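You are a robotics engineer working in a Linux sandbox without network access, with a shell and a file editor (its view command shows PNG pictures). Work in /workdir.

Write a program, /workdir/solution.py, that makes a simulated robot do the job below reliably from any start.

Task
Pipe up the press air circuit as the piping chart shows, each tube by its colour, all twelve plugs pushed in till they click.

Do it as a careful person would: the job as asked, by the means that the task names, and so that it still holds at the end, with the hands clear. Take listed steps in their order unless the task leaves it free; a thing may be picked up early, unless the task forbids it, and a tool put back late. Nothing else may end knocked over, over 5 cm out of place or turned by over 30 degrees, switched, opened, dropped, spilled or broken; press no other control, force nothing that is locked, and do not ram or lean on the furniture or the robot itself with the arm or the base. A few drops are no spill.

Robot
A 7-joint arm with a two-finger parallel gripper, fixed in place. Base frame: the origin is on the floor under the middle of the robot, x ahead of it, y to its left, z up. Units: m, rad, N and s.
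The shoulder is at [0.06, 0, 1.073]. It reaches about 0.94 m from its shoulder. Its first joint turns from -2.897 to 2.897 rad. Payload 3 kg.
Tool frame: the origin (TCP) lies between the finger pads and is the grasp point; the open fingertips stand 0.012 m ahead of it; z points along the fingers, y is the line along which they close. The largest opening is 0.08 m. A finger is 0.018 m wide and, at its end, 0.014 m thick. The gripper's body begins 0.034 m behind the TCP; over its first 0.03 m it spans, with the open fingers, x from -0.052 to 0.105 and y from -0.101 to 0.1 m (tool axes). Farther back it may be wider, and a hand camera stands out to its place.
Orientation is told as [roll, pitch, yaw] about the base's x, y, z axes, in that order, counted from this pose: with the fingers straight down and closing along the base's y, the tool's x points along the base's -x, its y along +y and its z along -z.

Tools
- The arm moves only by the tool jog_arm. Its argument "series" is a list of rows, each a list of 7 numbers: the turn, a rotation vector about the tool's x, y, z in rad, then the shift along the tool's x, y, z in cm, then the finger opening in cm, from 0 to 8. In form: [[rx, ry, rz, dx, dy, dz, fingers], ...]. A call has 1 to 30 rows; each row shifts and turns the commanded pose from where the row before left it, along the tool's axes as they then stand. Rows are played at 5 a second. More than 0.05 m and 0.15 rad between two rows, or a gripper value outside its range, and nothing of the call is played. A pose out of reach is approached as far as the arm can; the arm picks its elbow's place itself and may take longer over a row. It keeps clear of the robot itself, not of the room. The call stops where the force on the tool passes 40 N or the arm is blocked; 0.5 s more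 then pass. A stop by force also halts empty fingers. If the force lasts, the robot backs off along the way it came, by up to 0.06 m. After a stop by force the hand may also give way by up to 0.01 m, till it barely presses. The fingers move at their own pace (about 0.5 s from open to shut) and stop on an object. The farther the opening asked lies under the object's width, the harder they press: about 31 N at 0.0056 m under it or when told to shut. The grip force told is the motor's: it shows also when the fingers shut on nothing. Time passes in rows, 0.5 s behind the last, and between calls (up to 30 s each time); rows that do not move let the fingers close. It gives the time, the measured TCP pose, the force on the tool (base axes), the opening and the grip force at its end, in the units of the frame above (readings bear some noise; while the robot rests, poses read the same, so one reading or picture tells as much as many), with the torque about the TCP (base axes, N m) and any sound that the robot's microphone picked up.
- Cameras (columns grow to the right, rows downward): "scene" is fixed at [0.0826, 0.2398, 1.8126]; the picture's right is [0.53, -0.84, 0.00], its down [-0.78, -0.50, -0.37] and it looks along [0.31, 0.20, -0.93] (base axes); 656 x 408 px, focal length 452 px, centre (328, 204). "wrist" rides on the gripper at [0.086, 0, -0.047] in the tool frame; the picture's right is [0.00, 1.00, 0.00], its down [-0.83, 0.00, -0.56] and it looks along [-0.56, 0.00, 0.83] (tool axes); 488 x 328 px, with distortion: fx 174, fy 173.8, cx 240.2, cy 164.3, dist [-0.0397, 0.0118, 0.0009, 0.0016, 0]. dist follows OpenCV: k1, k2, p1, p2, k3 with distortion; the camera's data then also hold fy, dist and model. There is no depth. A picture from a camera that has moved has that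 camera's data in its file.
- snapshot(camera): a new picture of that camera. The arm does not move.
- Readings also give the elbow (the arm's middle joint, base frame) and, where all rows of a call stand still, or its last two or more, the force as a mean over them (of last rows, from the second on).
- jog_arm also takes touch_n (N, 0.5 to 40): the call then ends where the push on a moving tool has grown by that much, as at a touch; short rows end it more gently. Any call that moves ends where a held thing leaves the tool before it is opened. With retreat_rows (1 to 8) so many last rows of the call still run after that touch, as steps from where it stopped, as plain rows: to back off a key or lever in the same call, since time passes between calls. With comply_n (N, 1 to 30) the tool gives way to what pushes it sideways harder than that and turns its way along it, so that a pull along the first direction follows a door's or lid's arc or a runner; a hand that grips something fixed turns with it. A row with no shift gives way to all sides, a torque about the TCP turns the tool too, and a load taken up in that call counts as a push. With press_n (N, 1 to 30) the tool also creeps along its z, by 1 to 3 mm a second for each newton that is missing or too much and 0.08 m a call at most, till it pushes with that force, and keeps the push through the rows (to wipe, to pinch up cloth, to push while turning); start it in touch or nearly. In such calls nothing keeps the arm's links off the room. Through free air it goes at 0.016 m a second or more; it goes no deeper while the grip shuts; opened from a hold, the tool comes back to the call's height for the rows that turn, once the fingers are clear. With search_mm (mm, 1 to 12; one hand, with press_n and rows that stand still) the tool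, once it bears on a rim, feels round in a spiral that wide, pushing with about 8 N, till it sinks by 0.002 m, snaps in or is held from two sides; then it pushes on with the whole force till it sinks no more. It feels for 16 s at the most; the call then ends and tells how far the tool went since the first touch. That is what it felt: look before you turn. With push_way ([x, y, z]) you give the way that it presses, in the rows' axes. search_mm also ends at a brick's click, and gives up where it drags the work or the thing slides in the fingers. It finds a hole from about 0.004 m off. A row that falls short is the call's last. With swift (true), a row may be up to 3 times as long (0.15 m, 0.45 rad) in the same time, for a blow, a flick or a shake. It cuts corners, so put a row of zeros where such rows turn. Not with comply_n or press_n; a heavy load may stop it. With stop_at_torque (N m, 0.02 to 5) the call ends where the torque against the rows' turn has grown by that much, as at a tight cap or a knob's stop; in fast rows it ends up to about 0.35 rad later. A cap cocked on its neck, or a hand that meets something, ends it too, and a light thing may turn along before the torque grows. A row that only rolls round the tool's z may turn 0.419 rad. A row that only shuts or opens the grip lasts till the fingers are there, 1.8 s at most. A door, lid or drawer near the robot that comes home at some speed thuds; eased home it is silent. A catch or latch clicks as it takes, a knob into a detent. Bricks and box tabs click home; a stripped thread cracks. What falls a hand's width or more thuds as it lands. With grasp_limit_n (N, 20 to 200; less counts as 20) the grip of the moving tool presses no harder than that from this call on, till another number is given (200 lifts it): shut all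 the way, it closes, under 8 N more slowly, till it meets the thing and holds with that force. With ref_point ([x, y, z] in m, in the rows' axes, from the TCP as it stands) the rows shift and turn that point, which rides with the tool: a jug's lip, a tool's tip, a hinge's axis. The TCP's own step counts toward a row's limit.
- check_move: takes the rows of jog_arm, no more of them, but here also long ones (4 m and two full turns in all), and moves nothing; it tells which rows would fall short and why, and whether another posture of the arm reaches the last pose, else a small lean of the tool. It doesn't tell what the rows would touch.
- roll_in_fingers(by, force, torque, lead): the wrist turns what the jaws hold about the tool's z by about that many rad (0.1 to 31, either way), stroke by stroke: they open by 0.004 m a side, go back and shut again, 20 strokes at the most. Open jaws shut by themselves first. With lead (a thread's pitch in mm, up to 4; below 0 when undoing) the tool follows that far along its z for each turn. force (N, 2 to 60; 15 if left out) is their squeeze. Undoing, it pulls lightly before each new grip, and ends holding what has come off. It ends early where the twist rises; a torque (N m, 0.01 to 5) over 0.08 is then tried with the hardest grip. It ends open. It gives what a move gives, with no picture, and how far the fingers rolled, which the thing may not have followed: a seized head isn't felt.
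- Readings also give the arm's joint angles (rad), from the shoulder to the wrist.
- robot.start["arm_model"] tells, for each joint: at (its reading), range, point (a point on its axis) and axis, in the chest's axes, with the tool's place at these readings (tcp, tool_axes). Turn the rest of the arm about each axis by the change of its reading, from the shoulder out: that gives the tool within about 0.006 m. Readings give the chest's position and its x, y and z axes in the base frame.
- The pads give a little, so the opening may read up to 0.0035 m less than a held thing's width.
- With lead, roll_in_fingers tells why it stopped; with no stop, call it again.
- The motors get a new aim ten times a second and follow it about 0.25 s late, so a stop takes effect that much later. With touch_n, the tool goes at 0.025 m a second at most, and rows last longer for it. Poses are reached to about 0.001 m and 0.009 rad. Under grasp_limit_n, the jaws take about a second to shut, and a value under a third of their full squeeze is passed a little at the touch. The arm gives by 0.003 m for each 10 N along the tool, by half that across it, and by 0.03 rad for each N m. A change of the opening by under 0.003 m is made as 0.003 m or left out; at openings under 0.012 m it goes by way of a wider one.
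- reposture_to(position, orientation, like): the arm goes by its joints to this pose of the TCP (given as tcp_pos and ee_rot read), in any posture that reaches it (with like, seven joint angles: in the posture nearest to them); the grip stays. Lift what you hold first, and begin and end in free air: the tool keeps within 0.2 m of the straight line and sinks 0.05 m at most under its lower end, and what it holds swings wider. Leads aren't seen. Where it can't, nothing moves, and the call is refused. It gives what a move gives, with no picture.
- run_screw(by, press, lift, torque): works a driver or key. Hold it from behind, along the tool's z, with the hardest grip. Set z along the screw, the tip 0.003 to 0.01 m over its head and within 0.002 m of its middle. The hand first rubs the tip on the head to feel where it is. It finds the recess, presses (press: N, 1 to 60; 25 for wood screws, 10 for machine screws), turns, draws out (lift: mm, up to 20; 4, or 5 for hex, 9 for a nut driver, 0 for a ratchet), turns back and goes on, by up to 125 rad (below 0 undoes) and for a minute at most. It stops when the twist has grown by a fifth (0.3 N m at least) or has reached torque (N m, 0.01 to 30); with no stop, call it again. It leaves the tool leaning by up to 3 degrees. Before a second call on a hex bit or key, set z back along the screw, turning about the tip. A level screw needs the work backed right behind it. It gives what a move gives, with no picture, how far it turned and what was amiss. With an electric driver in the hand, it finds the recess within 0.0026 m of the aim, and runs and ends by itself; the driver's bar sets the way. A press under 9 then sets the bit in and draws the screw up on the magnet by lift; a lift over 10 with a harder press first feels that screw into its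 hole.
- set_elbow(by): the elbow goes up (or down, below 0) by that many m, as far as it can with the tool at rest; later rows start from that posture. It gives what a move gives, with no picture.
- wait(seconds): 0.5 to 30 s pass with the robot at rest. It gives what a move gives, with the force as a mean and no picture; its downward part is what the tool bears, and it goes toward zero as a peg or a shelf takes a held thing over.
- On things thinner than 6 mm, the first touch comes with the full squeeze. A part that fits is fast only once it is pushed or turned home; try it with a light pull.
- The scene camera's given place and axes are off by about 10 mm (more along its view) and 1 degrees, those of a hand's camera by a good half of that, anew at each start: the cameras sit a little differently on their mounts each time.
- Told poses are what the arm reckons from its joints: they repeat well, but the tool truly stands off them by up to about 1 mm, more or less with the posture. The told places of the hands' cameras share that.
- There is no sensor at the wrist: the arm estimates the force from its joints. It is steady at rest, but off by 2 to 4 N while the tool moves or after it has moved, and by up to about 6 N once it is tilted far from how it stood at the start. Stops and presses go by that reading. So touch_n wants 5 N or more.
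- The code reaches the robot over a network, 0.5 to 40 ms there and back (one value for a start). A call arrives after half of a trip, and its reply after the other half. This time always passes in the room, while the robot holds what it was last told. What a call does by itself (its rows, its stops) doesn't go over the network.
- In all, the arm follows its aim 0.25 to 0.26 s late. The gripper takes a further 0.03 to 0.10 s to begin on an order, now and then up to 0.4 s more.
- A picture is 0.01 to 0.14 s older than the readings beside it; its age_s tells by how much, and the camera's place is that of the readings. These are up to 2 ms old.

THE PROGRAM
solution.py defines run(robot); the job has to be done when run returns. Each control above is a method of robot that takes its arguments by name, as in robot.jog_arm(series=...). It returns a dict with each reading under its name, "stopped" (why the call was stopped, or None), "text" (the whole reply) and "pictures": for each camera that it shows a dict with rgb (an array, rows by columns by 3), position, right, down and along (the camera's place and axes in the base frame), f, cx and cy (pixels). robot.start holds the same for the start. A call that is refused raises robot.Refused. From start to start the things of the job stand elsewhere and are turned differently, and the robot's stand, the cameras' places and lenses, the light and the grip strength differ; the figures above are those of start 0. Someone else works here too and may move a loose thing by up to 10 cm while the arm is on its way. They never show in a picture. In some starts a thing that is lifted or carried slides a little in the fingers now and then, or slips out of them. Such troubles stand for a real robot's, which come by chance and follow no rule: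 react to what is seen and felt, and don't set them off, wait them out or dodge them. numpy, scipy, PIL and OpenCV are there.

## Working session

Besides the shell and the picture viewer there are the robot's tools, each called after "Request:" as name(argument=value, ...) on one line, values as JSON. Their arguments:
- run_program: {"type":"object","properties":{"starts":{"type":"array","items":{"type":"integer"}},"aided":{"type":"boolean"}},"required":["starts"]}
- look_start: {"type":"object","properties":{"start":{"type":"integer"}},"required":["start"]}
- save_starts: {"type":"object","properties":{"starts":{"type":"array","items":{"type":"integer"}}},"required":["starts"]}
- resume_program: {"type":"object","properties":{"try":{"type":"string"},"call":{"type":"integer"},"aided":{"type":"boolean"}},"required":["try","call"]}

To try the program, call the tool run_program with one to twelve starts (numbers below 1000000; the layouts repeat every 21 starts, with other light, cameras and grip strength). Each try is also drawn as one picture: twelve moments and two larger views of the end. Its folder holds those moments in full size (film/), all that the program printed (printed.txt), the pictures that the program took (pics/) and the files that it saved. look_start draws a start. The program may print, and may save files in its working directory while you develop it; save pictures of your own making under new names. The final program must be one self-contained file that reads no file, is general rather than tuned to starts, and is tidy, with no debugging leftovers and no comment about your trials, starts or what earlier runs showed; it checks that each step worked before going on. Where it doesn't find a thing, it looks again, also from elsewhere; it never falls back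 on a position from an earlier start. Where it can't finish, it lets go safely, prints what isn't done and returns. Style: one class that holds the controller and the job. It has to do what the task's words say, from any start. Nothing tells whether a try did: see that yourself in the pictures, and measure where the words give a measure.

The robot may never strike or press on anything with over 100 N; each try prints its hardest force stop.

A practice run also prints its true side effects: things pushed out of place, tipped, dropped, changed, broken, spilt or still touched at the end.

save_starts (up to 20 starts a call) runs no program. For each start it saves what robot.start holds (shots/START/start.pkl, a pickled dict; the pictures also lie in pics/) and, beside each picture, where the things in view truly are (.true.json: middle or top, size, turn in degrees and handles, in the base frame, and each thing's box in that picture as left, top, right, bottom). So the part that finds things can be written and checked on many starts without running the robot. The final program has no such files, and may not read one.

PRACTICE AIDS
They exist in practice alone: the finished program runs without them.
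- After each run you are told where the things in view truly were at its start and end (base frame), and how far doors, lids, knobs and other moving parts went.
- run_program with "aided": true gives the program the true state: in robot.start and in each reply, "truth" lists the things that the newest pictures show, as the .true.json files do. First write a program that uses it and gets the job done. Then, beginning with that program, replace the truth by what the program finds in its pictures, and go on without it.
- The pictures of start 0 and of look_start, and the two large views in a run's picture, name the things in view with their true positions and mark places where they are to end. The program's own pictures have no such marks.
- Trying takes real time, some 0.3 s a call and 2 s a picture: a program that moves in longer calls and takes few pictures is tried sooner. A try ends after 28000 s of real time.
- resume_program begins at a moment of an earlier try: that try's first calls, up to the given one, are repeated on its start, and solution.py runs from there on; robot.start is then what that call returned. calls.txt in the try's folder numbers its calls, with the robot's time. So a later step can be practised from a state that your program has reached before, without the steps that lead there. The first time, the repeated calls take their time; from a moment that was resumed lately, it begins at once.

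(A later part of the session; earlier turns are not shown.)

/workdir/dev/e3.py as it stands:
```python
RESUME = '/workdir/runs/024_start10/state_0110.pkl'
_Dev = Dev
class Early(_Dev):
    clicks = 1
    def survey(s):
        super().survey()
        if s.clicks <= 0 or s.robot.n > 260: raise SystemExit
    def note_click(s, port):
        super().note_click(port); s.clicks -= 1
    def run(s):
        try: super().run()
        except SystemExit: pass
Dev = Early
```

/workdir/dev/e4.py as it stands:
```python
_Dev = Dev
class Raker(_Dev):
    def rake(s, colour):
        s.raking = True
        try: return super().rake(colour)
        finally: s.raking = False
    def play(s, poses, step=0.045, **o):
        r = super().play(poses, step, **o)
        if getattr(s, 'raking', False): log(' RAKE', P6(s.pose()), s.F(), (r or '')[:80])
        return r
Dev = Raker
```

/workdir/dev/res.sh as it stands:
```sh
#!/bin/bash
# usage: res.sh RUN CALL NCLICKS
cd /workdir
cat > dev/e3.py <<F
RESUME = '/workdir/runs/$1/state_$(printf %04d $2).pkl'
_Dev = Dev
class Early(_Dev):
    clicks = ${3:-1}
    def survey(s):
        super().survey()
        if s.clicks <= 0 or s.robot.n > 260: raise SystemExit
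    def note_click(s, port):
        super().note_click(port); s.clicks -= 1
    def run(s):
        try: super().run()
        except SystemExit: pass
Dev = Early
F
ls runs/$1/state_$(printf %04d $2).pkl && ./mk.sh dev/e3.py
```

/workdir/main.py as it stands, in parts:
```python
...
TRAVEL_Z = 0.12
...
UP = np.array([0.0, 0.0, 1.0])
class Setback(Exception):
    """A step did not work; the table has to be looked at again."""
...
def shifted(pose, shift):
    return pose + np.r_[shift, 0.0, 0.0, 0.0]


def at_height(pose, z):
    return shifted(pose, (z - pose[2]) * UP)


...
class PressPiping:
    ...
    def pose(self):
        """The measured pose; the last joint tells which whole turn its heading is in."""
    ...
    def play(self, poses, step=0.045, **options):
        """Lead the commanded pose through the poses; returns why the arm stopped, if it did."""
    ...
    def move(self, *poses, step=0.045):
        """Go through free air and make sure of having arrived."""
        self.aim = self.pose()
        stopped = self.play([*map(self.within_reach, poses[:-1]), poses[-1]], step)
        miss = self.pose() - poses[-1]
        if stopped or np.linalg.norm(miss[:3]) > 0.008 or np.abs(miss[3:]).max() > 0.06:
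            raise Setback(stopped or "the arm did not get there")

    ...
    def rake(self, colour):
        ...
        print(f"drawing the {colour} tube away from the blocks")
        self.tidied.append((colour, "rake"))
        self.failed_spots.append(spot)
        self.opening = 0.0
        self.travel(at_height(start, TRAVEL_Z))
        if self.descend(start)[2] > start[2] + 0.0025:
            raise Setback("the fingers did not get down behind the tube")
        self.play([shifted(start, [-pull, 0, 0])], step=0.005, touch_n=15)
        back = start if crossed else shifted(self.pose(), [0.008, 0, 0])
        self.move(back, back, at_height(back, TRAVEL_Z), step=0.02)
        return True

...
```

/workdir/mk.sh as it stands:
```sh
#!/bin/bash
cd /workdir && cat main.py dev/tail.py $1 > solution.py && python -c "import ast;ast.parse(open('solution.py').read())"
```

Request:
run_program(starts=[90210,4711,123456])

```text
start 90210: the program ran to its end; ended at 756 s after 509 calls; force stops 1, the hardest at 57 N; side effects: none; picture: runs/032_start90210/film.png
truly, at the start (base frame, m): yellow air tube middle [0.175, 0.536, 0.744]; yellow plug middle [0.072, 0.65, 0.747], turned -139.0 degrees; yellow plug middle [0.277, 0.421, 0.747], turned 42.0 degrees; blue air tube middle [0.344, 0.578, 0.745]; blue plug middle [0.2, 0.633, 0.747], turned -110.0 degrees; blue plug middle [0.485, 0.52, 0.747], turned 54.0 degrees; red air tube middle [0.422, 0.57, 0.744]; red plug middle [0.336, 0.697, 0.747], turned -147.0 degrees; red plug middle [0.508, 0.443, 0.747], turned 35.0 degrees; green air tube middle [0.546, 0.171, 0.744]; green plug middle [0.447, 0.288, 0.747], turned 44.0 degrees; green plug middle [0.64, 0.05, 0.747], turned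 -146.0 degrees; black air tube middle [0.697, 0.287, 0.744]; black plug middle [0.607, 0.41, 0.747], turned 37.0 degrees; black plug middle [0.788, 0.163, 0.747], turned -145.0 degrees; white air tube middle [0.496, 0.286, 0.744]
truly, at the end (base frame, m): yellow air tube middle [0.341, 0.637, 0.768]; yellow plug middle [0.442, 0.648, 0.776], turned 104.0 degrees; yellow plug middle [0.354, 0.735, 0.776], turned 144.0 degrees; blue air tube middle [0.434, 0.542, 0.767]; blue plug middle [0.523, 0.567, 0.776], turned 134.0 degrees; blue plug middle [0.468, 0.623, 0.775], turned 142.0 degrees; red air tube middle [0.314, 0.67, 0.775]; red plug middle [0.417, 0.673, 0.776], turned 137.0 degrees; red plug middle [0.311, 0.778, 0.776], turned 135.0 degrees; green air tube middle [0.647, 0.346, 0.772]; green plug middle [0.764, 0.326, 0.776], turned -33.0 degrees; green plug middle [0.633, 0.457, 0.776], turned 133.0 degrees; black air tube middle [0.63, 0.347, 0.766]; black plug middle [0.659, 0.432, 0.775], turned -35.0 degrees; black plug middle [0.722, 0.369, 0.776], turned 166.0 degrees; white air tube middle [0.519, 0.457, 0.771]
seated 12 calls 509 t 756 cpu 31 drawing the red tube away from the blocks|laying the black tube where its plugs are free|laying the blue tube where its plugs are free|drawing the red tube away from the blocks|stopped in row 6: the force on the tool passed its limit at 57 N (the readings are from after the stop); the commanded pose is now the measured one; looking again|laying the red tube where its plugs are free|all twelve plugs are home

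start 4711: the program ran to its end; ended at 767 s after 518 calls; force stops 0; side effects: none; picture: runs/032_start4711/film.png
truly, at the start (base frame, m): yellow air tube middle [0.187, 0.353, 0.744]; yellow plug middle [0.062, 0.442, 0.747], turned -127.0 degrees; yellow plug middle [0.312, 0.263, 0.747], turned 55.0 degrees; blue air tube middle [0.166, 0.628, 0.744]; blue plug middle [0.084, 0.757, 0.747], turned 33.0 degrees; blue plug middle [0.249, 0.498, 0.747], turned -148.0 degrees; red air tube middle [0.302, 0.434, 0.744]; red plug middle [0.166, 0.506, 0.747], turned -119.0 degrees; red plug middle [0.438, 0.363, 0.747], turned 63.0 degrees; green air tube middle [0.458, 0.052, 0.744]; green plug middle [0.362, 0.173, 0.747], turned 39.0 degrees; green plug middle [0.553, -0.068, 0.747], turned -143.0 degrees; black air tube middle [0.602, 0.139, 0.744]; black plug middle [0.486, 0.239, 0.747], turned 50.0 degrees; black plug middle [0.718, 0.038, 0.747], turned -132.0 degrees; white air tube middle [0.553, 0.252, 0.744]
truly, at the end (base frame, m): yellow air tube middle [0.269, 0.498, 0.77]; yellow plug middle [0.372, 0.507, 0.776], turned -47.0 degrees; yellow plug middle [0.283, 0.595, 0.775], turned -97.0 degrees; blue air tube middle [0.363, 0.401, 0.771]; blue plug middle [0.453, 0.426, 0.776], turned 135.0 degrees; blue plug middle [0.397, 0.481, 0.776], turned 124.0 degrees; red air tube middle [0.237, 0.535, 0.767]; red plug middle [0.346, 0.532, 0.776], turned -39.0 degrees; red plug middle [0.24, 0.637, 0.776], turned -100.0 degrees; green air tube middle [0.578, 0.204, 0.768]; green plug middle [0.694, 0.185, 0.776], turned -43.0 degrees; green plug middle [0.563, 0.315, 0.776], turned -66.0 degrees; black air tube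 middle [0.558, 0.204, 0.771]; black plug middle [0.588, 0.29, 0.776], turned -43.0 degrees; black plug middle [0.651, 0.227, 0.776], turned -118.0 degrees; white air tube middle [0.449, 0.315, 0.769]
seated 12 calls 518 t 767 cpu 29 drawing the blue tube away from the blocks|drawing the white tube away from the blocks|laying the red tube where its plugs are free|drawing the black tube away from the blocks|all twelve plugs are home

start 123456: the program ran to its end; ended at 674 s after 465 calls; force stops 0; side effects: none; picture: runs/032_start123456/film.png
truly, at the start (base frame, m): yellow air tube middle [0.123, 0.554, 0.744]; yellow plug middle [0.015, 0.663, 0.747], turned -136.0 degrees; blue air tube middle [0.192, 0.684, 0.744]; blue plug middle [0.059, 0.761, 0.747], turned 60.0 degrees; blue plug middle [0.325, 0.608, 0.747], turned -121.0 degrees; red air tube middle [0.323, 0.725, 0.744]; red plug middle [0.227, 0.846, 0.747], turned -142.0 degrees; red plug middle [0.419, 0.605, 0.747], turned 39.0 degrees; green air tube middle [0.607, 0.226, 0.744]; green plug middle [0.549, 0.368, 0.747], turned 22.0 degrees; green plug middle [0.664, 0.083, 0.747], turned -159.0 degrees; black air tube middle [0.51, 0.292, 0.744]; black plug middle [0.41, 0.408, 0.747], turned 41.0 degrees; black plug middle [0.61, 0.176, 0.747], turned -140.0 degrees; white air tube middle [0.563, 0.402, 0.744]; white plug middle [0.473, 0.526, 0.747], turned 36.0 degrees
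truly, at the end (base frame, m): yellow air tube middle [0.304, 0.675, 0.768]; yellow plug middle [0.407, 0.683, 0.776], turned 68.0 degrees; yellow plug middle [0.319, 0.771, 0.776], turned 139.0 degrees; blue air tube middle [0.398, 0.577, 0.77]; blue plug middle [0.488, 0.602, 0.776], turned 70.0 degrees; blue plug middle [0.432, 0.657, 0.776], turned 122.0 degrees; red air tube middle [0.272, 0.71, 0.771]; red plug middle [0.381, 0.708, 0.776], turned 54.0 degrees; red plug middle [0.276, 0.813, 0.776], turned 138.0 degrees; green air tube middle [0.612, 0.38, 0.772]; green plug middle [0.598, 0.492, 0.776], turned -44.0 degrees; green plug middle [0.728, 0.361, 0.776], turned -83.0 degrees; black air tube middle [0.595, 0.382, 0.765]; black plug middle [0.687, 0.404, 0.776], turned -12.0 degrees; black plug middle [0.623, 0.466, 0.775], turned 146.0 degrees; white air tube middle [0.484, 0.491, 0.769]
seated 12 calls 465 t 674 cpu 28 drawing the red tube away from the blocks|drawing the red tube away from the blocks|laying the red tube where its plugs are free|all twelve plugs are home
```

```bash
cd /workdir && grep -B9 -A8 STOPPED runs/032_start90210/log.txt | cut -c1-420; grep RAKE runs/032_start4711/log.txt | cut -c1-200 | head -20
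```

```text
[ 404  593.7] SAY yellow plug clicked into ram cylinder UP
[ 406  596.6] SURVEY [ 1.28  0.84 -0.08  1.45 -0.15  0.56  0.57]
[ 412  604.4] MAP -0.327 {'red': (1, [(-162, -57, 246, 1.26), (-39, 243, 72, 1.2)])}
[ 412  604.4] SAY drawing the red tube away from the blocks
[ 413  609.4]  RAKE [-37.6 190.7 120.2  -0.1  18.6   0.1] [-0.3 -1.8 -2.5] 
[ 414  610.5]  RAKE [-37.4 189.5  60.   -0.1  19.2  -0.2] [-1.2 -1.6 -1.3] 
[ 415  615.1]  RAKE [-37.5 189.3  15.3   0.3  19.    0.3] [-0.8 -0.2 -1.1] 
[ 415  615.1] LOWER [-38.  189.7  15.5   0.   18.9   0. ] [ 0.5 -0.4 -0.1  0.3  0.1  0.3] [-0.8 -0.2 -1.1] 
[ 416  619.8]  RAKE [-123.4  186.8   20.3    0.3   19.6    0.4] [ 3.  -1.  -0.6] stopped in row 21: the force on the tool changed by as much as was asked; the co
[ 417  621.5] STOPPED stopped in row 6: the force on the tool passed its limit at 57 N (the readings are from after the stop); the commanded pose is now the measured one
[ 417  621.5]  RAKE [-51.4 189.7  14.8  -0.1  18.7   0. ] [-0.4 -2.7 -3.1] stopped in row 6: the force on the tool passed its limit at 57 N (the readings a
[ 417  621.5] MISS [-38.  189.7 120.    0.   18.9   0. ] [ -13.4    0.  -105.2   -0.1   -0.2    0. ] [ 1.24  0.92 -0.12  1.64 -0.1   0.28  0.48] time_s: 621.5 / tcp_pos: [0.3731, 0.656, 0.7548] / ee_rot: [0.0, -0.326, 0.785] / wrist_force: [1.6, -2.2, -3.1] / ft_torque: [0.29, -0.08, 0.17] / gripper_width: 0.0 / gripper_force: 28.4 / joint angles: [1.237, 0.918, -0.12, 1.644, -0.098, 0.283, 0.482] / elbow: [0.168, 0.
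[ 417  621.5] SAY stopped in row 6: the force on the tool passed its limit at 57 N (the readings are from after the stop); the commanded pose is now the measured one; looking again
[ 419  623.9] SURVEY [ 1.24  0.68 -0.12  1.75 -0.11  0.41  0.47]
[ 425  631.7] MAP -0.327 {'red': (1, [(-159, -75, 264, 1.25), (-129, 246, 84, 1.21)])}
[ 425  631.7] SAY laying the red tube where its plugs are free
[ 429  638.7] LOCATE red [-145.36  140.53    5.  ] [-144.41  140.46    4.09]
[ 431  642.7] LOWER [-144.4  140.5   12.6   85.8    0.     0. ] [-0.3  0.2 -0.2  0.1 -0.1 -0.2] [-0.7 -1.   1.2] 
[  32   50.1]  RAKE [-38.7 440.2 118.4   0.2  19.   -0.2] [1.4 0.7 2.3] 
[  33   51.2]  RAKE [-37.1 439.6  60.9  -0.3  18.8   0.3] [ 2.  -1.3  3.1] 
[  34   55.8]  RAKE [-38.8 440.8  14.6   0.2  19.   -0.1] [3.2 0.9 1.9] 
[  35   60.6]  RAKE [-132.9  440.2   14.4    0.1   19.1   -0.1] [ 3.9 -0.2  3.5] 
[  36   62.8]  RAKE [-124.7  440.7  119.2    0.2   19.    -0.2] [-1.6  0.6  2.2] 
[  43   74.6]  RAKE [-77.3 -79.1 119.6   0.2  18.6   0.1] [1.9 0.1 2.4] 
[  44   75.7]  RAKE [-76.2 -78.4  34.2  -0.1  19.4   0. ] [ 2.8 -0.9  1.7] 
[  45   78.3]  RAKE [-77.7 -81.2  15.5  -0.   18.2   0.1] [ 1.8 -0.4  2. ] 
[  46   80.6]  RAKE [-120.3  -80.4   15.     0.1   18.4    0. ] [3.  1.8 0.6] 
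[  47   82.7]  RAKE [-112.4  -80.2  119.9   -0.    18.3    0. ] [ 1.7 -0.3  1.6] 
[ 436  646.8]  RAKE [ -83.4 -400.4  121.1    0.1   18.8    0. ] [ 0.8 -1.   0.9] 
[ 437  648.0]  RAKE [ -83.2 -398.9   34.5   -0.3   18.9   -0.1] [ 1.1 -1.4  0.9] 
[ 438  650.5]  RAKE [ -84.4 -398.9   15.     0.2   18.8   -0.1] [ 0.6 -0.8  1.2] 
[ 439  653.4]  RAKE [-141.3 -399.    15.2    0.2   18.9   -0.1] [ 1.1 -0.5 -0.7] 
[ 440  655.6]  RAKE [-133.2 -398.5  120.1    0.2   18.8   -0.1] [0.1 0.  0.4] 
```

```bash
cd /workdir && python - <<'E'
s=open('main.py').read()
def rep(a,b):
    global s
    assert s.count(a)==1,(s.count(a),a)
    s=s.replace(a,b)
rep('''        back = start if crossed else shifted(self.pose(), [0.008, 0, 0])
        self.move(back, back, at_height(back, TRAVEL_Z), step=0.02)
''','''        back = shifted(start, 0.012 * UP) if crossed else shifted(self.pose(), [0.008, 0, 0.003])
        if self.play([back, at_height(back, 0.06)], step=0.005, touch_n=12):
            raise Setback("the fingers caught on something")
        self.move(at_height(back, TRAVEL_Z))
''')
open('main.py','w').write(s)
E
dev/res.sh 032_start90210 406 2 && cat dev/e3.py dev/e4.py > dev/e5.py && ./mk.sh dev/e5.py
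```

```text
runs/032_start90210/state_0406.pkl
```

Request:
resume_program(try="032_start90210", call=406)

```text
start 90210: the program ran to its end; ended at 761 s after 105 calls; force stops 0; side effects: none; picture: runs/033_start90210/film.png
truly, at the start (base frame, m): yellow air tube middle [0.175, 0.536, 0.744]; yellow plug middle [0.072, 0.65, 0.747], turned -139.0 degrees; yellow plug middle [0.277, 0.421, 0.747], turned 42.0 degrees; blue air tube middle [0.344, 0.578, 0.745]; blue plug middle [0.2, 0.633, 0.747], turned -110.0 degrees; blue plug middle [0.485, 0.52, 0.747], turned 54.0 degrees; red air tube middle [0.422, 0.57, 0.744]; red plug middle [0.336, 0.697, 0.747], turned -147.0 degrees; red plug middle [0.508, 0.443, 0.747], turned 35.0 degrees; green air tube middle [0.546, 0.171, 0.744]; green plug middle [0.447, 0.288, 0.747], turned 44.0 degrees; green plug middle [0.64, 0.05, 0.747], turned -146.0 degrees; black air tube middle [0.697, 0.287, 0.744]; black plug middle [0.607, 0.41, 0.747], turned 37.0 degrees; black plug middle [0.788, 0.163, 0.747], turned -145.0 degrees; white air tube middle [0.496, 0.286, 0.744]
truly, at the end (base frame, m): yellow air tube middle [0.34, 0.638, 0.768]; yellow plug middle [0.442, 0.648, 0.776], turned 110.0 degrees; yellow plug middle [0.354, 0.736, 0.776], turned 143.0 degrees; blue air tube middle [0.434, 0.542, 0.768]; blue plug middle [0.523, 0.567, 0.776], turned 134.0 degrees; blue plug middle [0.468, 0.623, 0.775], turned 141.0 degrees; red air tube middle [0.314, 0.669, 0.775]; red plug middle [0.416, 0.673, 0.776], turned -57.0 degrees; red plug middle [0.311, 0.778, 0.776], turned -45.0 degrees; green air tube middle [0.647, 0.346, 0.772]; green plug middle [0.764, 0.326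, 0.776], turned -33.0 degrees; green plug middle [0.633, 0.457, 0.776], turned 133.0 degrees; black air tube middle [0.63, 0.347, 0.766]; black plug middle [0.659, 0.432, 0.775], turned -35.0 degrees; black plug middle [0.722, 0.369, 0.776], turned 166.0 degrees; white air tube middle [0.519, 0.457, 0.771]
seated 12 calls 105 t 761 cpu 6 drawing the red tube away from the blocks|laying the red tube where its plugs are free|all twelve plugs are home
```

```bash
cd /workdir && grep "RAKE\|SAY\|STOPPED\|MAP" runs/033_start90210/log.txt | cut -c1-200; awk 'length>120' main.py | wc -l; cp main.py solution.py && cp main.py dev/main_034.py && python -c "import solution" && cmp main.py solution.py
```

```text
[   6  604.4] MAP -0.327 {'red': (1, [(-162, -57, 246, 1.26), (-39, 243, 72, 1.2)])}
[   6  604.4] SAY drawing the red tube away from the blocks
[   7  609.3]  RAKE [-36.  191.2 119.7  -0.1  18.8  -0.2] [-0.  -1.4 -2.9] 
[   8  610.4]  RAKE [-36.8 192.3  59.8  -0.3  19.2   0. ] [-1.  -2.3 -1.5] 
[   9  614.9]  RAKE [-36.4 192.2  15.3   0.3  18.7  -0.2] [ 0.3 -0.8 -0.3] 
[  10  619.7]  RAKE [-122.9  189.3   20.2    0.3   19.3    0. ] [ 4.5 -0.7 -0.6] stopped in row 21: the force on the tool changed by as much as was asked; the co
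[  11  625.2]  RAKE [-39.6 191.9  57.4   0.2  18.7  -0.2] [-1.6 -2.1 -3.6] 
[  12  626.1]  RAKE [-36.9 191.6 120.3  -0.2  18.8   0.4] [ 1.1 -0.2 -2.1] 
[  18  633.9] MAP -0.328 {'red': (1, [(-158, -75, 264, 1.24), (-129, 246, 84, 1.18)])}
[  18  633.9] SAY laying the red tube where its plugs are free
[  35  663.4] MAP -0.327 {'red': (1, [(-185, 222, 84, 1.26), (-190, -100, 270, 1.26)])}
[  60  701.2] SAY red plug clicked into ram valve A
[  70  713.5] MAP -0.328 {'red': (1, [(-290, 292, 144, 1.27)])}
[  92  745.4] SAY red plug clicked into ram cylinder DOWN
[ 105  761.2] SAY all twelve plugs are home
0
```

Request:
run_program(starts=[2115,3023,5044,7016,11111,22222,33340,44444,250000,600012,765432,999983])

```text
start 2115: the program ran to its end; ended at 820 s after 569 calls; force stops 3, the hardest at 49 N; side effects: none; picture: runs/034_start2115/film.png
truly, at the start (base frame, m): yellow air tube middle [0.175, 0.536, 0.744]; yellow plug middle [0.277, 0.421, 0.747], turned 42.0 degrees; blue air tube middle [0.344, 0.578, 0.745]; blue plug middle [0.2, 0.633, 0.747], turned -110.0 degrees; blue plug middle [0.485, 0.52, 0.747], turned 54.0 degrees; red air tube middle [0.422, 0.57, 0.744]; red plug middle [0.336, 0.697, 0.747], turned -147.0 degrees; red plug middle [0.508, 0.443, 0.747], turned 35.0 degrees; green air tube middle [0.546, 0.171, 0.744]; green plug middle [0.447, 0.288, 0.747], turned 44.0 degrees; green plug middle [0.64, 0.05, 0.747], turned -146.0 degrees; black air tube middle [0.697, 0.287, 0.744]; black plug middle [0.607, 0.41, 0.747], turned 37.0 degrees; black plug middle [0.788, 0.163, 0.747], turned -145.0 degrees; white air tube middle [0.496, 0.286, 0.744]; white plug middle [0.357, 0.35, 0.747], turned 68.0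 degrees
truly, at the end (base frame, m): yellow air tube middle [0.34, 0.636, 0.77]; yellow plug middle [0.441, 0.647, 0.776], turned -50.0 degrees; yellow plug middle [0.354, 0.735, 0.776], turned 142.0 degrees; blue air tube middle [0.434, 0.542, 0.769]; blue plug middle [0.523, 0.568, 0.776], turned 135.0 degrees; blue plug middle [0.467, 0.622, 0.776], turned 137.0 degrees; red air tube middle [0.313, 0.671, 0.774]; red plug middle [0.311, 0.779, 0.776], turned 136.0 degrees; red plug middle [0.417, 0.674, 0.776], turned 134.0 degrees; green air tube middle [0.648, 0.346, 0.77]; green plug middle [0.633, 0.456, 0.776], turned -40.0 degrees; green plug middle [0.764, 0.327, 0.776], turned -148.0 degrees; black air tube middle [0.63, 0.345, 0.769]; black plug middle [0.658, 0.431, 0.776], turned -45.0 degrees; black plug middle [0.722, 0.368, 0.776], turned -101.0 degrees; white air tube middle [0.519, 0.456, 0.771]
drawing the red tube away from the blocks
black plug clicked into tray cylinder IN
laying the black tube where its plugs are free
laying the black tube where its plugs are free
laying the black tube where its plugs are free
blue plug clicked into manifold RAM
laying the blue tube where its plugs are free
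blue plug clicked into ram valve P
white plug clicked into tray valve P
white plug clicked into manifold TRAY
green plug clicked into tray cylinder OUT
green plug clicked into tray valve A
black plug clicked into tray valve B
yellow plug clicked into ram valve B
yellow plug clicked into ram cylinder UP
drawing the red tube away from the blocks
the fingers caught on something; looking again
stopped in row 3: the force on the tool passed its limit at 48 N (the readings are from after the stop); the commanded pose is now the measured one; looking again
laying the red tube where its plugs are free
red plug clicked into ram valve A
red plug clicked into ram cylinder DOWN
all twelve plugs are home

start 3023: the program ran to its end; ended at 681 s after 479 calls; force stops 0; side effects: none; picture: runs/034_start3023/film.png
truly, at the start (base frame, m): yellow air tube middle [0.397, 0.256, 0.744]; yellow plug middle [0.412, 0.408, 0.747], turned 173.0 degrees; yellow plug middle [0.382, 0.103, 0.747], turned -5.0 degrees; blue air tube middle [0.589, 0.362, 0.744]; blue plug middle [0.533, 0.505, 0.747], turned 22.0 degrees; blue plug middle [0.645, 0.219, 0.747], turned -160.0 degrees; red air tube middle [0.627, 0.215, 0.747]; red plug middle [0.632, 0.368, 0.747], turned 178.0 degrees; red plug middle [0.634, 0.061, 0.747], turned 3.0 degrees; green air tube middle [0.422, -0.234, 0.744]; green plug middle [0.425, -0.081, 0.747], turned -1.0 degrees; green plug middle [0.419, -0.388, 0.747], turned 178.0 degrees; black air tube middle [0.542, -0.202, 0.744]; black plug middle [0.48, -0.062, 0.747], turned 24.0 degrees; black plug middle [0.603, -0.343, 0.747], turned -157.0 degrees; white air tube middle [0.589, -0.101, 0.744]
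truly, at the end (base frame, m): yellow air tube middle [0.592, 0.212, 0.767]; yellow plug middle [0.67, 0.145, 0.776], turned 77.0 degrees; yellow plug middle [0.67, 0.27, 0.776], turned 95.0 degrees; blue air tube middle [0.59, 0.076, 0.77]; blue plug middle [0.671, 0.031, 0.776], turned 95.0 degrees; blue plug middle [0.671, 0.109, 0.776], turned 89.0 degrees; red air tube middle [0.595, 0.26, 0.77]; red plug middle [0.67, 0.181, 0.776], turned 83.0 degrees; red plug middle [0.671, 0.33, 0.776], turned 90.0 degrees; green air tube middle [0.602, -0.215, 0.768]; green plug middle [0.671, -0.309, 0.776], turned 78.0 degrees; green plug middle [0.67, -0.126, 0.776], turned 98.0 degrees; black air tube middle [0.59, -0.201, 0.771]; black plug middle [0.67, -0.25, 0.776], turned -88.0 degrees; black plug middle [0.67, -0.161, 0.776], turned 133.0 degrees; white air tube middle [0.59, -0.045, 0.77]
drawing the red tube away from the blocks
white plug clicked into tray valve P
white plug clicked into manifold TRAY
green plug clicked into tray cylinder OUT
green plug clicked into tray valve A
yellow plug clicked into ram valve B
yellow plug clicked into ram cylinder UP
black plug clicked into tray cylinder IN
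black plug clicked into tray valve B
blue plug clicked into manifold RAM
blue plug clicked into ram valve P
red plug clicked into ram valve A
red plug clicked into ram cylinder DOWN
all twelve plugs are home

start 5044: the program ran to its end; ended at 686 s after 478 calls; force stops 0; side effects: none; picture: runs/034_start5044/film.png
truly, at the start (base frame, m): yellow air tube middle [0.169, 0.542, 0.744]; yellow plug middle [0.273, 0.429, 0.747], turned 43.0 degrees; blue air tube middle [0.23, 0.598, 0.744]; blue plug middle [0.346, 0.497, 0.747], turned -132.0 degrees; red air tube middle [0.399, 0.575, 0.744]; red plug middle [0.275, 0.666, 0.747], turned -127.0 degrees; red plug middle [0.524, 0.485, 0.747], turned 54.0 degrees; green air tube middle [0.44, 0.271, 0.744]; green plug middle [0.334, 0.383, 0.747], turned 44.0 degrees; green plug middle [0.545, 0.159, 0.747], turned -138.0 degrees; black air tube middle [0.523, 0.399, 0.744]; black plug middle [0.413, 0.506, 0.747], turned 44.0 degrees; black plug middle [0.638, 0.297, 0.747], turned -132.0 degrees; white air tube middle [0.567, 0.374, 0.747]; white plug middle [0.433, 0.45, 0.747], turned -117.0 degrees; white plug middle [0.699, 0.296, 0.748], turned 45.0 degrees
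truly, at the end (base frame, m): yellow air tube middle [0.34, 0.64, 0.77]; yellow plug middle [0.443, 0.648, 0.776], turned 125.0 degrees; yellow plug middle [0.354, 0.736, 0.776], turned 137.0 degrees; blue air tube middle [0.434, 0.541, 0.769]; blue plug middle [0.468, 0.623, 0.776], turned -44.0 degrees; blue plug middle [0.523, 0.567, 0.776], turned -92.0 degrees; red air tube middle [0.308, 0.676, 0.767]; red plug middle [0.417, 0.673, 0.776], turned -31.0 degrees; red plug middle [0.311, 0.778, 0.776], turned 170.0 degrees; green air tube middle [0.648, 0.345, 0.768]; green plug middle [0.764, 0.326, 0.776], turned -18.0 degrees; green plug middle [0.634, 0.456, 0.776], turned 144.0 degrees; black air tube middle [0.63, 0.346, 0.772]; black plug middle [0.722, 0.367, 0.776], turned 144.0 degrees; black plug middle [0.659, 0.431, 0.776], turned 134.0 degrees; white air tube middle [0.519, 0.456, 0.769]
drawing the red tube away from the blocks
blue plug clicked into manifold RAM
laying the blue tube where its plugs are free
blue plug clicked into ram valve P
red plug clicked into ram valve A
red plug clicked into ram cylinder DOWN
yellow plug clicked into ram valve B
yellow plug clicked into ram cylinder UP
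green plug clicked into tray cylinder OUT
green plug clicked into tray valve A
laying the white tube where its plugs are free
black plug clicked into tray cylinder IN
black plug clicked into tray valve B
white plug clicked into tray valve P
white plug clicked into manifold TRAY
all twelve plugs are home

start 7016: the program ran to its end; ended at 702 s after 473 calls; force stops 0; side effects: none; picture: runs/034_start7016/film.png
truly, at the start (base frame, m): yellow air tube middle [0.182, 0.662, 0.744]; yellow plug middle [0.038, 0.717, 0.747], turned -112.0 degrees; yellow plug middle [0.325, 0.607, 0.747], turned 69.0 degrees; blue air tube middle [0.18, 0.608, 0.746]; blue plug middle [0.12, 0.749, 0.747], turned -151.0 degrees; blue plug middle [0.241, 0.467, 0.748], turned 8.0 degrees; red air tube middle [0.222, 0.553, 0.746]; red plug middle [0.077, 0.604, 0.748], turned -104.0 degrees; red plug middle [0.365, 0.499, 0.747], turned 64.0 degrees; green air tube middle [0.45, 0.25, 0.747]; green plug middle [0.377, 0.385, 0.747], turned -148.0 degrees; green plug middle [0.522, 0.114, 0.747], turned 24.0 degrees; black air tube middle [0.428, 0.26, 0.744]; black plug middle [0.286, 0.318, 0.747], turned 65.0 degrees; black plug middle [0.574, 0.212, 0.747], turned -107.0 degrees; white air tube middle [0.533, 0.297, 0.744]
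truly, at the end (base frame, m): yellow air tube middle [0.304, 0.604, 0.771]; yellow plug middle [0.406, 0.612, 0.776], turned 121.0 degrees; yellow plug middle [0.318, 0.701, 0.775], turned 145.0 degrees; blue air tube middle [0.406, 0.498, 0.774]; blue plug middle [0.488, 0.532, 0.776], turned 139.0 degrees; blue plug middle [0.433, 0.587, 0.776], turned 135.0 degrees; red air tube middle [0.278, 0.635, 0.771]; red plug middle [0.276, 0.743, 0.776], turned 136.0 degrees; red plug middle [0.382, 0.638, 0.776], turned 132.0 degrees; green air tube middle [0.617, 0.306, 0.769]; green plug middle [0.598, 0.421, 0.776], turned 138.0 degrees; green plug middle [0.729, 0.291, 0.776], turned 133.0 degrees; black air tube middle [0.594, 0.31, 0.774]; black plug middle [0.686, 0.332, 0.776], turned -42.0 degrees; black plug middle [0.623, 0.396, 0.776], turned -169.0 degrees; white air tube middle [0.483, 0.42, 0.767]
white plug clicked into tray valve P
laying the white tube where its plugs are free
white plug clicked into manifold TRAY
red plug clicked into ram valve A
red plug clicked into ram cylinder DOWN
blue plug clicked into manifold RAM
laying the blue tube where its plugs are free
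blue plug clicked into ram valve P
yellow plug clicked into ram valve B
yellow plug clicked into ram cylinder UP
green plug clicked into tray cylinder OUT
green plug clicked into tray valve A
black plug clicked into tray cylinder IN
black plug clicked into tray valve B
all twelve plugs are home

start 11111: the program ran to its end; ended at 642 s after 463 calls; force stops 0; side effects: none; picture: runs/034_start11111/film.png
truly, at the start (base frame, m): yellow air tube middle [0.182, 0.662, 0.744]; yellow plug middle [0.038, 0.717, 0.747], turned -112.0 degrees; yellow plug middle [0.325, 0.607, 0.747], turned 69.0 degrees; blue air tube middle [0.18, 0.607, 0.746]; blue plug middle [0.121, 0.749, 0.747], turned -151.0 degrees; blue plug middle [0.241, 0.467, 0.748], turned 8.0 degrees; red air tube middle [0.222, 0.553, 0.746]; red plug middle [0.077, 0.604, 0.748], turned -104.0 degrees; red plug middle [0.366, 0.499, 0.747], turned 64.0 degrees; green air tube middle [0.45, 0.25, 0.747]; green plug middle [0.378, 0.385, 0.747], turned -148.0 degrees; green plug middle [0.522, 0.114, 0.747], turned 24.0 degrees; black air tube middle [0.428, 0.26, 0.744]; black plug middle [0.286, 0.318, 0.747], turned 65.0 degrees; black plug middle [0.574, 0.212, 0.747], turned -107.0 degrees; white air tube middle [0.533, 0.297, 0.744]
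truly, at the end (base frame, m): yellow air tube middle [0.304, 0.603, 0.773]; yellow plug middle [0.407, 0.612, 0.776], turned 151.0 degrees; yellow plug middle [0.318, 0.7, 0.776], turned 135.0 degrees; blue air tube middle [0.406, 0.497, 0.774]; blue plug middle [0.487, 0.531, 0.776], turned 141.0 degrees; blue plug middle [0.433, 0.587, 0.776], turned 136.0 degrees; red air tube middle [0.278, 0.635, 0.772]; red plug middle [0.277, 0.743, 0.776], turned 135.0 degrees; red plug middle [0.381, 0.637, 0.776], turned 132.0 degrees; green air tube middle [0.617, 0.305, 0.77]; green plug middle [0.598, 0.42, 0.776], turned 138.0 degrees; green plug middle [0.728, 0.291, 0.776], turned 131.0 degrees; black air tube middle [0.594, 0.311, 0.775]; black plug middle [0.686, 0.332, 0.776], turned -45.0 degrees; black plug middle [0.623, 0.396, 0.776], turned 123.0 degrees; white air tube middle [0.483, 0.42, 0.77]
white plug clicked into tray valve P
laying the white tube where its plugs are free
white plug clicked into manifold TRAY
red plug clicked into ram valve A
red plug clicked into ram cylinder DOWN
blue plug clicked into manifold RAM
blue plug clicked into ram valve P
yellow plug clicked into ram valve B
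yellow plug clicked into ram cylinder UP
green plug clicked into tray cylinder OUT
green plug clicked into tray valve A
black plug clicked into tray cylinder IN
black plug clicked into tray valve B
all twelve plugs are home

start 22222: the program ran to its end; ended at 698 s after 485 calls; force stops 0; side effects: none; picture: runs/034_start22222/film.png
truly, at the start (base frame, m): yellow air tube middle [0.169, 0.542, 0.744]; yellow plug middle [0.065, 0.655, 0.747], turned -138.0 degrees; yellow plug middle [0.273, 0.429, 0.747], turned 43.0 degrees; blue air tube middle [0.23, 0.598, 0.744]; blue plug middle [0.114, 0.698, 0.747], turned 49.0 degrees; blue plug middle [0.346, 0.497, 0.747], turned -132.0 degrees; red air tube middle [0.399, 0.575, 0.744]; red plug middle [0.275, 0.666, 0.747], turned -127.0 degrees; red plug middle [0.524, 0.485, 0.747], turned 54.0 degrees; green air tube middle [0.44, 0.271, 0.744]; green plug middle [0.334, 0.383, 0.747], turned 44.0 degrees; green plug middle [0.545, 0.159, 0.747], turned -138.0 degrees; black air tube middle [0.523, 0.399, 0.744]; black plug middle [0.413, 0.506, 0.747], turned 44.0 degrees; black plug middle [0.638, 0.297, 0.747], turned -132.0 degrees; white air tube middle [0.567, 0.374, 0.747]
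truly, at the end (base frame, m): yellow air tube middle [0.339, 0.639, 0.771]; yellow plug middle [0.442, 0.647, 0.776], turned 127.0 degrees; yellow plug middle [0.354, 0.736, 0.776], turned 137.0 degrees; blue air tube middle [0.434, 0.54, 0.769]; blue plug middle [0.467, 0.622, 0.776], turned -45.0 degrees; blue plug middle [0.523, 0.567, 0.776], turned -102.0 degrees; red air tube middle [0.308, 0.675, 0.768]; red plug middle [0.416, 0.673, 0.776], turned 100.0 degrees; red plug middle [0.311, 0.778, 0.776], turned 136.0 degrees; green air tube middle [0.648, 0.346, 0.768]; green plug middle [0.763, 0.326, 0.776], turned 35.0 degrees; green plug middle [0.634, 0.457, 0.776], turned 140.0 degrees; black air tube middle [0.63, 0.346, 0.772]; black plug middle [0.722, 0.367, 0.776], turned -12.0 degrees; black plug middle [0.659, 0.431, 0.776], turned 130.0 degrees; white air tube middle [0.52, 0.456, 0.77]
drawing the red tube away from the blocks
blue plug clicked into manifold RAM
laying the blue tube where its plugs are free
blue plug clicked into ram valve P
red plug clicked into ram valve A
red plug clicked into ram cylinder DOWN
yellow plug clicked into ram valve B
yellow plug clicked into ram cylinder UP
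green plug clicked into tray cylinder OUT
green plug clicked into tray valve A
laying the white tube where its plugs are free
black plug clicked into tray cylinder IN
black plug clicked into tray valve B
white plug clicked into tray valve P
white plug clicked into manifold TRAY
all twelve plugs are home

start 33340: the program ran to its end; ended at 663 s after 450 calls; force stops 0; side effects: none; picture: runs/034_start33340/film.png
truly, at the start (base frame, m): yellow air tube middle [0.179, 0.497, 0.744]; yellow plug middle [0.097, 0.627, 0.747], turned -150.0 degrees; yellow plug middle [0.263, 0.368, 0.747], turned 36.0 degrees; blue air tube middle [0.332, 0.356, 0.744]; blue plug middle [0.228, 0.469, 0.747], turned 45.0 degrees; blue plug middle [0.431, 0.238, 0.747], turned -143.0 degrees; red air tube middle [0.289, 0.409, 0.747]; red plug middle [0.234, 0.552, 0.747], turned 19.0 degrees; red plug middle [0.338, 0.263, 0.747], turned -160.0 degrees; green air tube middle [0.662, 0.037, 0.744]; green plug middle [0.597, 0.176, 0.747], turned 25.0 degrees; green plug middle [0.727, -0.103, 0.747], turned -156.0 degrees; black air tube middle [0.514, 0.312, 0.746]; black plug middle [0.4, 0.414, 0.747], turned -133.0 degrees; black plug middle [0.636, 0.218, 0.747], turned 41.0 degrees; white air tube middle [0.63, 0.21, 0.744]
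truly, at the end (base frame, m): yellow air tube middle [0.339, 0.497, 0.773]; yellow plug middle [0.442, 0.506, 0.776], turned 135.0 degrees; yellow plug middle [0.354, 0.594, 0.776], turned 135.0 degrees; blue air tube middle [0.434, 0.399, 0.769]; blue plug middle [0.468, 0.481, 0.776], turned -50.0 degrees; blue plug middle [0.523, 0.425, 0.776], turned -78.0 degrees; red air tube middle [0.314, 0.529, 0.771]; red plug middle [0.417, 0.531, 0.776], turned -47.0 degrees; red plug middle [0.312, 0.637, 0.776], turned -44.0 degrees; green air tube middle [0.648, 0.204, 0.772]; green plug middle [0.634, 0.315, 0.776], turned -43.0 degrees; green plug middle [0.764, 0.185, 0.776], turned -87.0 degrees; black air tube middle [0.63, 0.205, 0.766]; black plug middle [0.722, 0.227, 0.776], turned 131.0 degrees; black plug middle [0.658, 0.29, 0.776], turned 138.0 degrees; white air tube middle [0.519, 0.314, 0.768]
drawing the black tube away from the blocks
drawing the white tube away from the blocks
black plug clicked into tray cylinder IN
black plug clicked into tray valve B
green plug clicked into tray cylinder OUT
green plug clicked into tray valve A
red plug clicked into ram valve A
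red plug clicked into ram cylinder DOWN
blue plug clicked into manifold RAM
blue plug clicked into ram valve P
yellow plug clicked into ram valve B
yellow plug clicked into ram cylinder UP
white plug clicked into tray valve P
white plug clicked into manifold TRAY
all twelve plugs are home

start 44444: the program ran to its end; ended at 697 s after 481 calls; force stops 0; side effects: none; picture: runs/034_start44444/film.png
truly, at the start (base frame, m): yellow air tube middle [0.159, 0.706, 0.748]; yellow plug middle [0.008, 0.733, 0.747], turned 79.0 degrees; yellow plug middle [0.31, 0.683, 0.748], turned -72.0 degrees; blue air tube middle [0.116, 0.746, 0.745]; blue plug middle [-0.024, 0.81, 0.747], turned -115.0 degrees; blue plug middle [0.256, 0.684, 0.747], turned 65.0 degrees; red air tube middle [0.219, 0.602, 0.745]; red plug middle [0.133, 0.728, 0.75], turned 29.0 degrees; red plug middle [0.307, 0.475, 0.747], turned -144.0 degrees; green air tube middle [0.362, 0.316, 0.748]; green plug middle [0.219, 0.372, 0.747], turned -105.0 degrees; green plug middle [0.504, 0.258, 0.747], turned 61.0 degrees; black air tube middle [0.359, 0.327, 0.744]; black plug middle [0.283, 0.461, 0.747], turned 30.0 degrees; black plug middle [0.439, 0.196, 0.747], turned -148.0 degrees; white air tube middle [0.489, 0.459, 0.744]
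truly, at the end (base frame, m): yellow air tube middle [0.234, 0.675, 0.771]; yellow plug middle [0.337, 0.683, 0.776], turned -44.0 degrees; yellow plug middle [0.248, 0.772, 0.776], turned -46.0 degrees; blue air tube middle [0.327, 0.576, 0.769]; blue plug middle [0.361, 0.658, 0.776], turned -44.0 degrees; blue plug middle [0.417, 0.603, 0.776], turned -47.0 degrees; red air tube middle [0.201, 0.711, 0.769]; red plug middle [0.205, 0.813, 0.776], turned -44.0 degrees; red plug middle [0.31, 0.708, 0.776], turned -49.0 degrees; green air tube middle [0.546, 0.376, 0.77]; green plug middle [0.527, 0.491, 0.776], turned 140.0 degrees; green plug middle [0.658, 0.362, 0.776], turned 127.0 degrees; black air tube middle [0.523, 0.381, 0.774]; black plug middle [0.553, 0.467, 0.776], turned -51.0 degrees; black plug middle [0.616, 0.403, 0.776], turned -99.0 degrees; white air tube middle [0.412, 0.491, 0.768]
drawing the white tube away from the blocks
white plug clicked into tray valve P
white plug clicked into manifold TRAY
green plug clicked into tray cylinder OUT
laying the green tube where its plugs are free
green plug clicked into tray valve A
black plug clicked into tray cylinder IN
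black plug clicked into tray valve B
red plug clicked into ram valve A
red plug clicked into ram cylinder DOWN
yellow plug clicked into ram valve B
yellow plug clicked into ram cylinder UP
laying the blue tube where its plugs are free
blue plug clicked into manifold RAM
blue plug clicked into ram valve P
all twelve plugs are home

start 250000: the program ran to its end; ended at 725 s after 492 calls; force stops 0; side effects: none; picture: runs/034_start250000/film.png
truly, at the start (base frame, m): yellow air tube middle [0.099, 0.626, 0.744]; yellow plug middle [0.011, 0.752, 0.747], turned -146.0 degrees; yellow plug middle [0.187, 0.5, 0.747], turned 37.0 degrees; blue air tube middle [0.248, 0.54, 0.744]; blue plug middle [0.125, 0.633, 0.747], turned 52.0 degrees; blue plug middle [0.374, 0.453, 0.747], turned -123.0 degrees; red air tube middle [0.274, 0.696, 0.744]; red plug middle [0.198, 0.829, 0.747], turned -148.0 degrees; red plug middle [0.34, 0.558, 0.747], turned 23.0 degrees; green air tube middle [0.511, 0.19, 0.744]; green plug middle [0.405, 0.302, 0.747], turned 44.0 degrees; green plug middle [0.616, 0.078, 0.747], turned -138.0 degrees; black air tube middle [0.558, 0.351, 0.744]; black plug middle [0.429, 0.434, 0.747], turned 63.0 degrees; black plug middle [0.68, 0.258, 0.747], turned -135.0 degrees; white air tube middle [0.617, 0.303, 0.747]
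truly, at the end (base frame, m): yellow air tube middle [0.269, 0.64, 0.768]; yellow plug middle [0.372, 0.647, 0.776], turned 128.0 degrees; yellow plug middle [0.283, 0.736, 0.776], turned 139.0 degrees; blue air tube middle [0.363, 0.541, 0.767]; blue plug middle [0.397, 0.622, 0.776], turned -30.0 degrees; blue plug middle [0.453, 0.567, 0.776], turned -154.0 degrees; red air tube middle [0.237, 0.675, 0.771]; red plug middle [0.346, 0.673, 0.776], turned 124.0 degrees; red plug middle [0.241, 0.778, 0.776], turned 131.0 degrees; green air tube middle [0.577, 0.345, 0.772]; green plug middle [0.563, 0.456, 0.776], turned -47.0 degrees; green plug middle [0.693, 0.326, 0.776], turned 166.0 degrees; black air tube middle [0.559, 0.346, 0.766]; black plug middle [0.588, 0.431, 0.776], turned -37.0 degrees; black plug middle [0.651, 0.368, 0.776], turned -101.0 degrees; white air tube middle [0.449, 0.456, 0.767]
drawing the red tube away from the blocks
drawing the black tube away from the blocks
white plug clicked into tray valve P
white plug clicked into manifold TRAY
black plug clicked into tray cylinder IN
black plug clicked into tray valve B
green plug clicked into tray cylinder OUT
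green plug clicked into tray valve A
blue plug clicked into manifold RAM
blue plug clicked into ram valve P
yellow plug clicked into ram valve B
yellow plug clicked into ram cylinder UP
laying the red tube where its plugs are free
red plug clicked into ram valve A
red plug clicked into ram cylinder DOWN
all twelve plugs are home

start 600012: the program ran to its end; ended at 595 s after 424 calls; force stops 0; side effects: none; picture: runs/034_start600012/film.png
truly, at the start (base frame, m): yellow air tube middle [0.209, 0.638, 0.744]; yellow plug middle [0.092, 0.739, 0.747], turned -133.0 degrees; yellow plug middle [0.325, 0.539, 0.747], turned 51.0 degrees; blue air tube middle [0.338, 0.566, 0.744]; blue plug middle [0.294, 0.712, 0.747], turned 12.0 degrees; blue plug middle [0.401, 0.427, 0.747], turned -152.0 degrees; red air tube middle [0.356, 0.598, 0.746]; red plug middle [0.213, 0.654, 0.747], turned -111.0 degrees; red plug middle [0.501, 0.547, 0.747], turned 67.0 degrees; green air tube middle [0.549, 0.364, 0.744]; green plug middle [0.464, 0.491, 0.747], turned 34.0 degrees; green plug middle [0.638, 0.239, 0.747], turned -144.0 degrees; black air tube middle [0.632, 0.224, 0.744]; black plug middle [0.515, 0.324, 0.747], turned 50.0 degrees; black plug middle [0.748, 0.125, 0.747], turned -132.0 degrees; white air tube middle [0.694, 0.283, 0.744]
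truly, at the end (base frame, m): yellow air tube middle [0.339, 0.64, 0.77]; yellow plug middle [0.442, 0.648, 0.776], turned 107.0 degrees; yellow plug middle [0.354, 0.736, 0.776], turned 136.0 degrees; blue air tube middle [0.434, 0.541, 0.769]; blue plug middle [0.468, 0.622, 0.776], turned -45.0 degrees; blue plug middle [0.523, 0.567, 0.776], turned -59.0 degrees; red air tube middle [0.313, 0.67, 0.775]; red plug middle [0.416, 0.673, 0.776], turned 136.0 degrees; red plug middle [0.311, 0.779, 0.776], turned 135.0 degrees; green air tube middle [0.647, 0.345, 0.773]; green plug middle [0.633, 0.457, 0.776], turned -46.0 degrees; green plug middle [0.764, 0.326, 0.776], turned -133.0 degrees; black air tube middle [0.629, 0.347, 0.767]; black plug middle [0.659, 0.432, 0.776], turned -43.0 degrees; black plug middle [0.722, 0.368, 0.776], turned -157.0 degrees; white air tube middle [0.519, 0.456, 0.768]
white plug clicked into tray valve P
white plug clicked into manifold TRAY
black plug clicked into tray cylinder IN
black plug clicked into tray valve B
yellow plug clicked into ram valve B
yellow plug clicked into ram cylinder UP
blue plug clicked into manifold RAM
blue plug clicked into ram valve P
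red plug clicked into ram valve A
red plug clicked into ram cylinder DOWN
green plug clicked into tray cylinder OUT
green plug clicked into tray valve A
all twelve plugs are home

start 765432: the program ran to its end; ended at 808 s after 550 calls; force stops 0; side effects: none; picture: runs/034_start765432/film.png
truly, at the start (base frame, m): yellow air tube middle [0.258, 0.539, 0.744]; yellow plug middle [0.116, 0.599, 0.747], turned -110.0 degrees; yellow plug middle [0.391, 0.465, 0.747], turned 56.0 degrees; blue air tube middle [0.153, 0.513, 0.744]; blue plug middle [0.057, 0.633, 0.747], turned 39.0 degrees; blue plug middle [0.248, 0.392, 0.747], turned -142.0 degrees; red air tube middle [0.193, 0.597, 0.748]; red plug middle [0.123, 0.734, 0.747], turned 25.0 degrees; red plug middle [0.265, 0.461, 0.747], turned -150.0 degrees; green air tube middle [0.404, 0.211, 0.744]; green plug middle [0.295, 0.319, 0.747], turned 46.0 degrees; green plug middle [0.513, 0.103, 0.747], turned -136.0 degrees; black air tube middle [0.49, 0.278, 0.744]; black plug middle [0.386, 0.391, 0.747], turned 43.0 degrees; black plug middle [0.593, 0.165, 0.747], turned -139.0 degrees; white air tube middle [0.556, 0.37, 0.744]
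truly, at the end (base frame, m): yellow air tube middle [0.269, 0.64, 0.772]; yellow plug middle [0.283, 0.736, 0.776], turned -44.0 degrees; yellow plug middle [0.372, 0.647, 0.776], turned -86.0 degrees; blue air tube middle [0.363, 0.541, 0.768]; blue plug middle [0.452, 0.566, 0.776], turned -30.0 degrees; blue plug middle [0.397, 0.622, 0.776], turned -164.0 degrees; red air tube middle [0.242, 0.672, 0.77]; red plug middle [0.346, 0.673, 0.776], turned -47.0 degrees; red plug middle [0.241, 0.778, 0.776], turned -44.0 degrees; green air tube middle [0.576, 0.345, 0.772]; green plug middle [0.693, 0.326, 0.776], turned -50.0 degrees; green plug middle [0.563, 0.456, 0.776], turned 160.0 degrees; black air tube middle [0.559, 0.347, 0.766]; black plug middle [0.651, 0.368, 0.776], turned -41.0 degrees; black plug middle [0.588, 0.431, 0.775], turned 179.0 degrees; white air tube middle [0.448, 0.455, 0.768]
drawing the white tube away from the blocks
black plug clicked into tray cylinder IN
black plug clicked into tray valve B
red plug clicked into ram valve A
laying the red tube where its plugs are free
laying the red tube where its plugs are free
red plug clicked into ram cylinder DOWN
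yellow plug clicked into ram valve B
laying the yellow tube where its plugs are free
laying the yellow tube where its plugs are free
laying the yellow tube where its plugs are free
green plug clicked into tray cylinder OUT
green plug clicked into tray valve A
blue plug clicked into manifold RAM
blue plug clicked into ram valve P
yellow plug clicked into ram cylinder UP
white plug clicked into tray valve P
white plug clicked into manifold TRAY
all twelve plugs are home

start 999983: the program ran to its end; ended at 700 s after 476 calls; force stops 0; side effects: none; picture: runs/034_start999983/film.png
truly, at the start (base frame, m): yellow air tube middle [0.172, 0.465, 0.744]; yellow plug middle [0.101, 0.601, 0.747], turned -154.0 degrees; yellow plug middle [0.243, 0.329, 0.747], turned 28.0 degrees; blue air tube middle [0.404, 0.375, 0.745]; blue plug middle [0.262, 0.434, 0.747], turned -113.0 degrees; blue plug middle [0.546, 0.316, 0.747], turned 51.0 degrees; red air tube middle [0.317, 0.581, 0.744]; red plug middle [0.2, 0.679, 0.747], turned -131.0 degrees; red plug middle [0.435, 0.482, 0.747], turned 50.0 degrees; green air tube middle [0.661, 0.097, 0.744]; green plug middle [0.55, 0.204, 0.747], turned 138.0 degrees; green plug middle [0.761, -0.019, 0.747], turned -174.0 degrees; black air tube middle [0.57, 0.271, 0.744]; black plug middle [0.466, 0.384, 0.747], turned 77.0 degrees; black plug middle [0.672, 0.156, 0.747], turned -140.0 degrees; white air tube middle [0.512, 0.114, 0.744]
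truly, at the end (base frame, m): yellow air tube middle [0.34, 0.498, 0.771]; yellow plug middle [0.443, 0.507, 0.776], turned 132.0 degrees; yellow plug middle [0.354, 0.595, 0.776], turned 134.0 degrees; blue air tube middle [0.434, 0.4, 0.769]; blue plug middle [0.524, 0.426, 0.776], turned 134.0 degrees; blue plug middle [0.467, 0.48, 0.776], turned 137.0 degrees; red air tube middle [0.307, 0.535, 0.769]; red plug middle [0.416, 0.531, 0.776], turned -37.0 degrees; red plug middle [0.311, 0.637, 0.776], turned -50.0 degrees; green air tube middle [0.648, 0.204, 0.77]; green plug middle [0.634, 0.315, 0.776], turned -40.0 degrees; green plug middle [0.764, 0.185, 0.776], turned -142.0 degrees; black air tube middle [0.637, 0.197, 0.775]; black plug middle [0.658, 0.289, 0.776], turned 135.0 degrees; black plug middle [0.721, 0.226, 0.776], turned 129.0 degrees; white air tube middle [0.519, 0.315, 0.767]
drawing the red tube away from the blocks
drawing the black tube away from the blocks
blue plug clicked into manifold RAM
blue plug clicked into ram valve P
red plug clicked into ram valve A
red plug clicked into ram cylinder DOWN
yellow plug clicked into ram valve B
yellow plug clicked into ram cylinder UP
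white plug clicked into tray valve P
white plug clicked into manifold TRAY
green plug clicked into tray cylinder OUT
green plug clicked into tray valve A
laying the black tube where its plugs are free
black plug clicked into tray cylinder IN
black plug clicked into tray valve B
all twelve plugs are home
```

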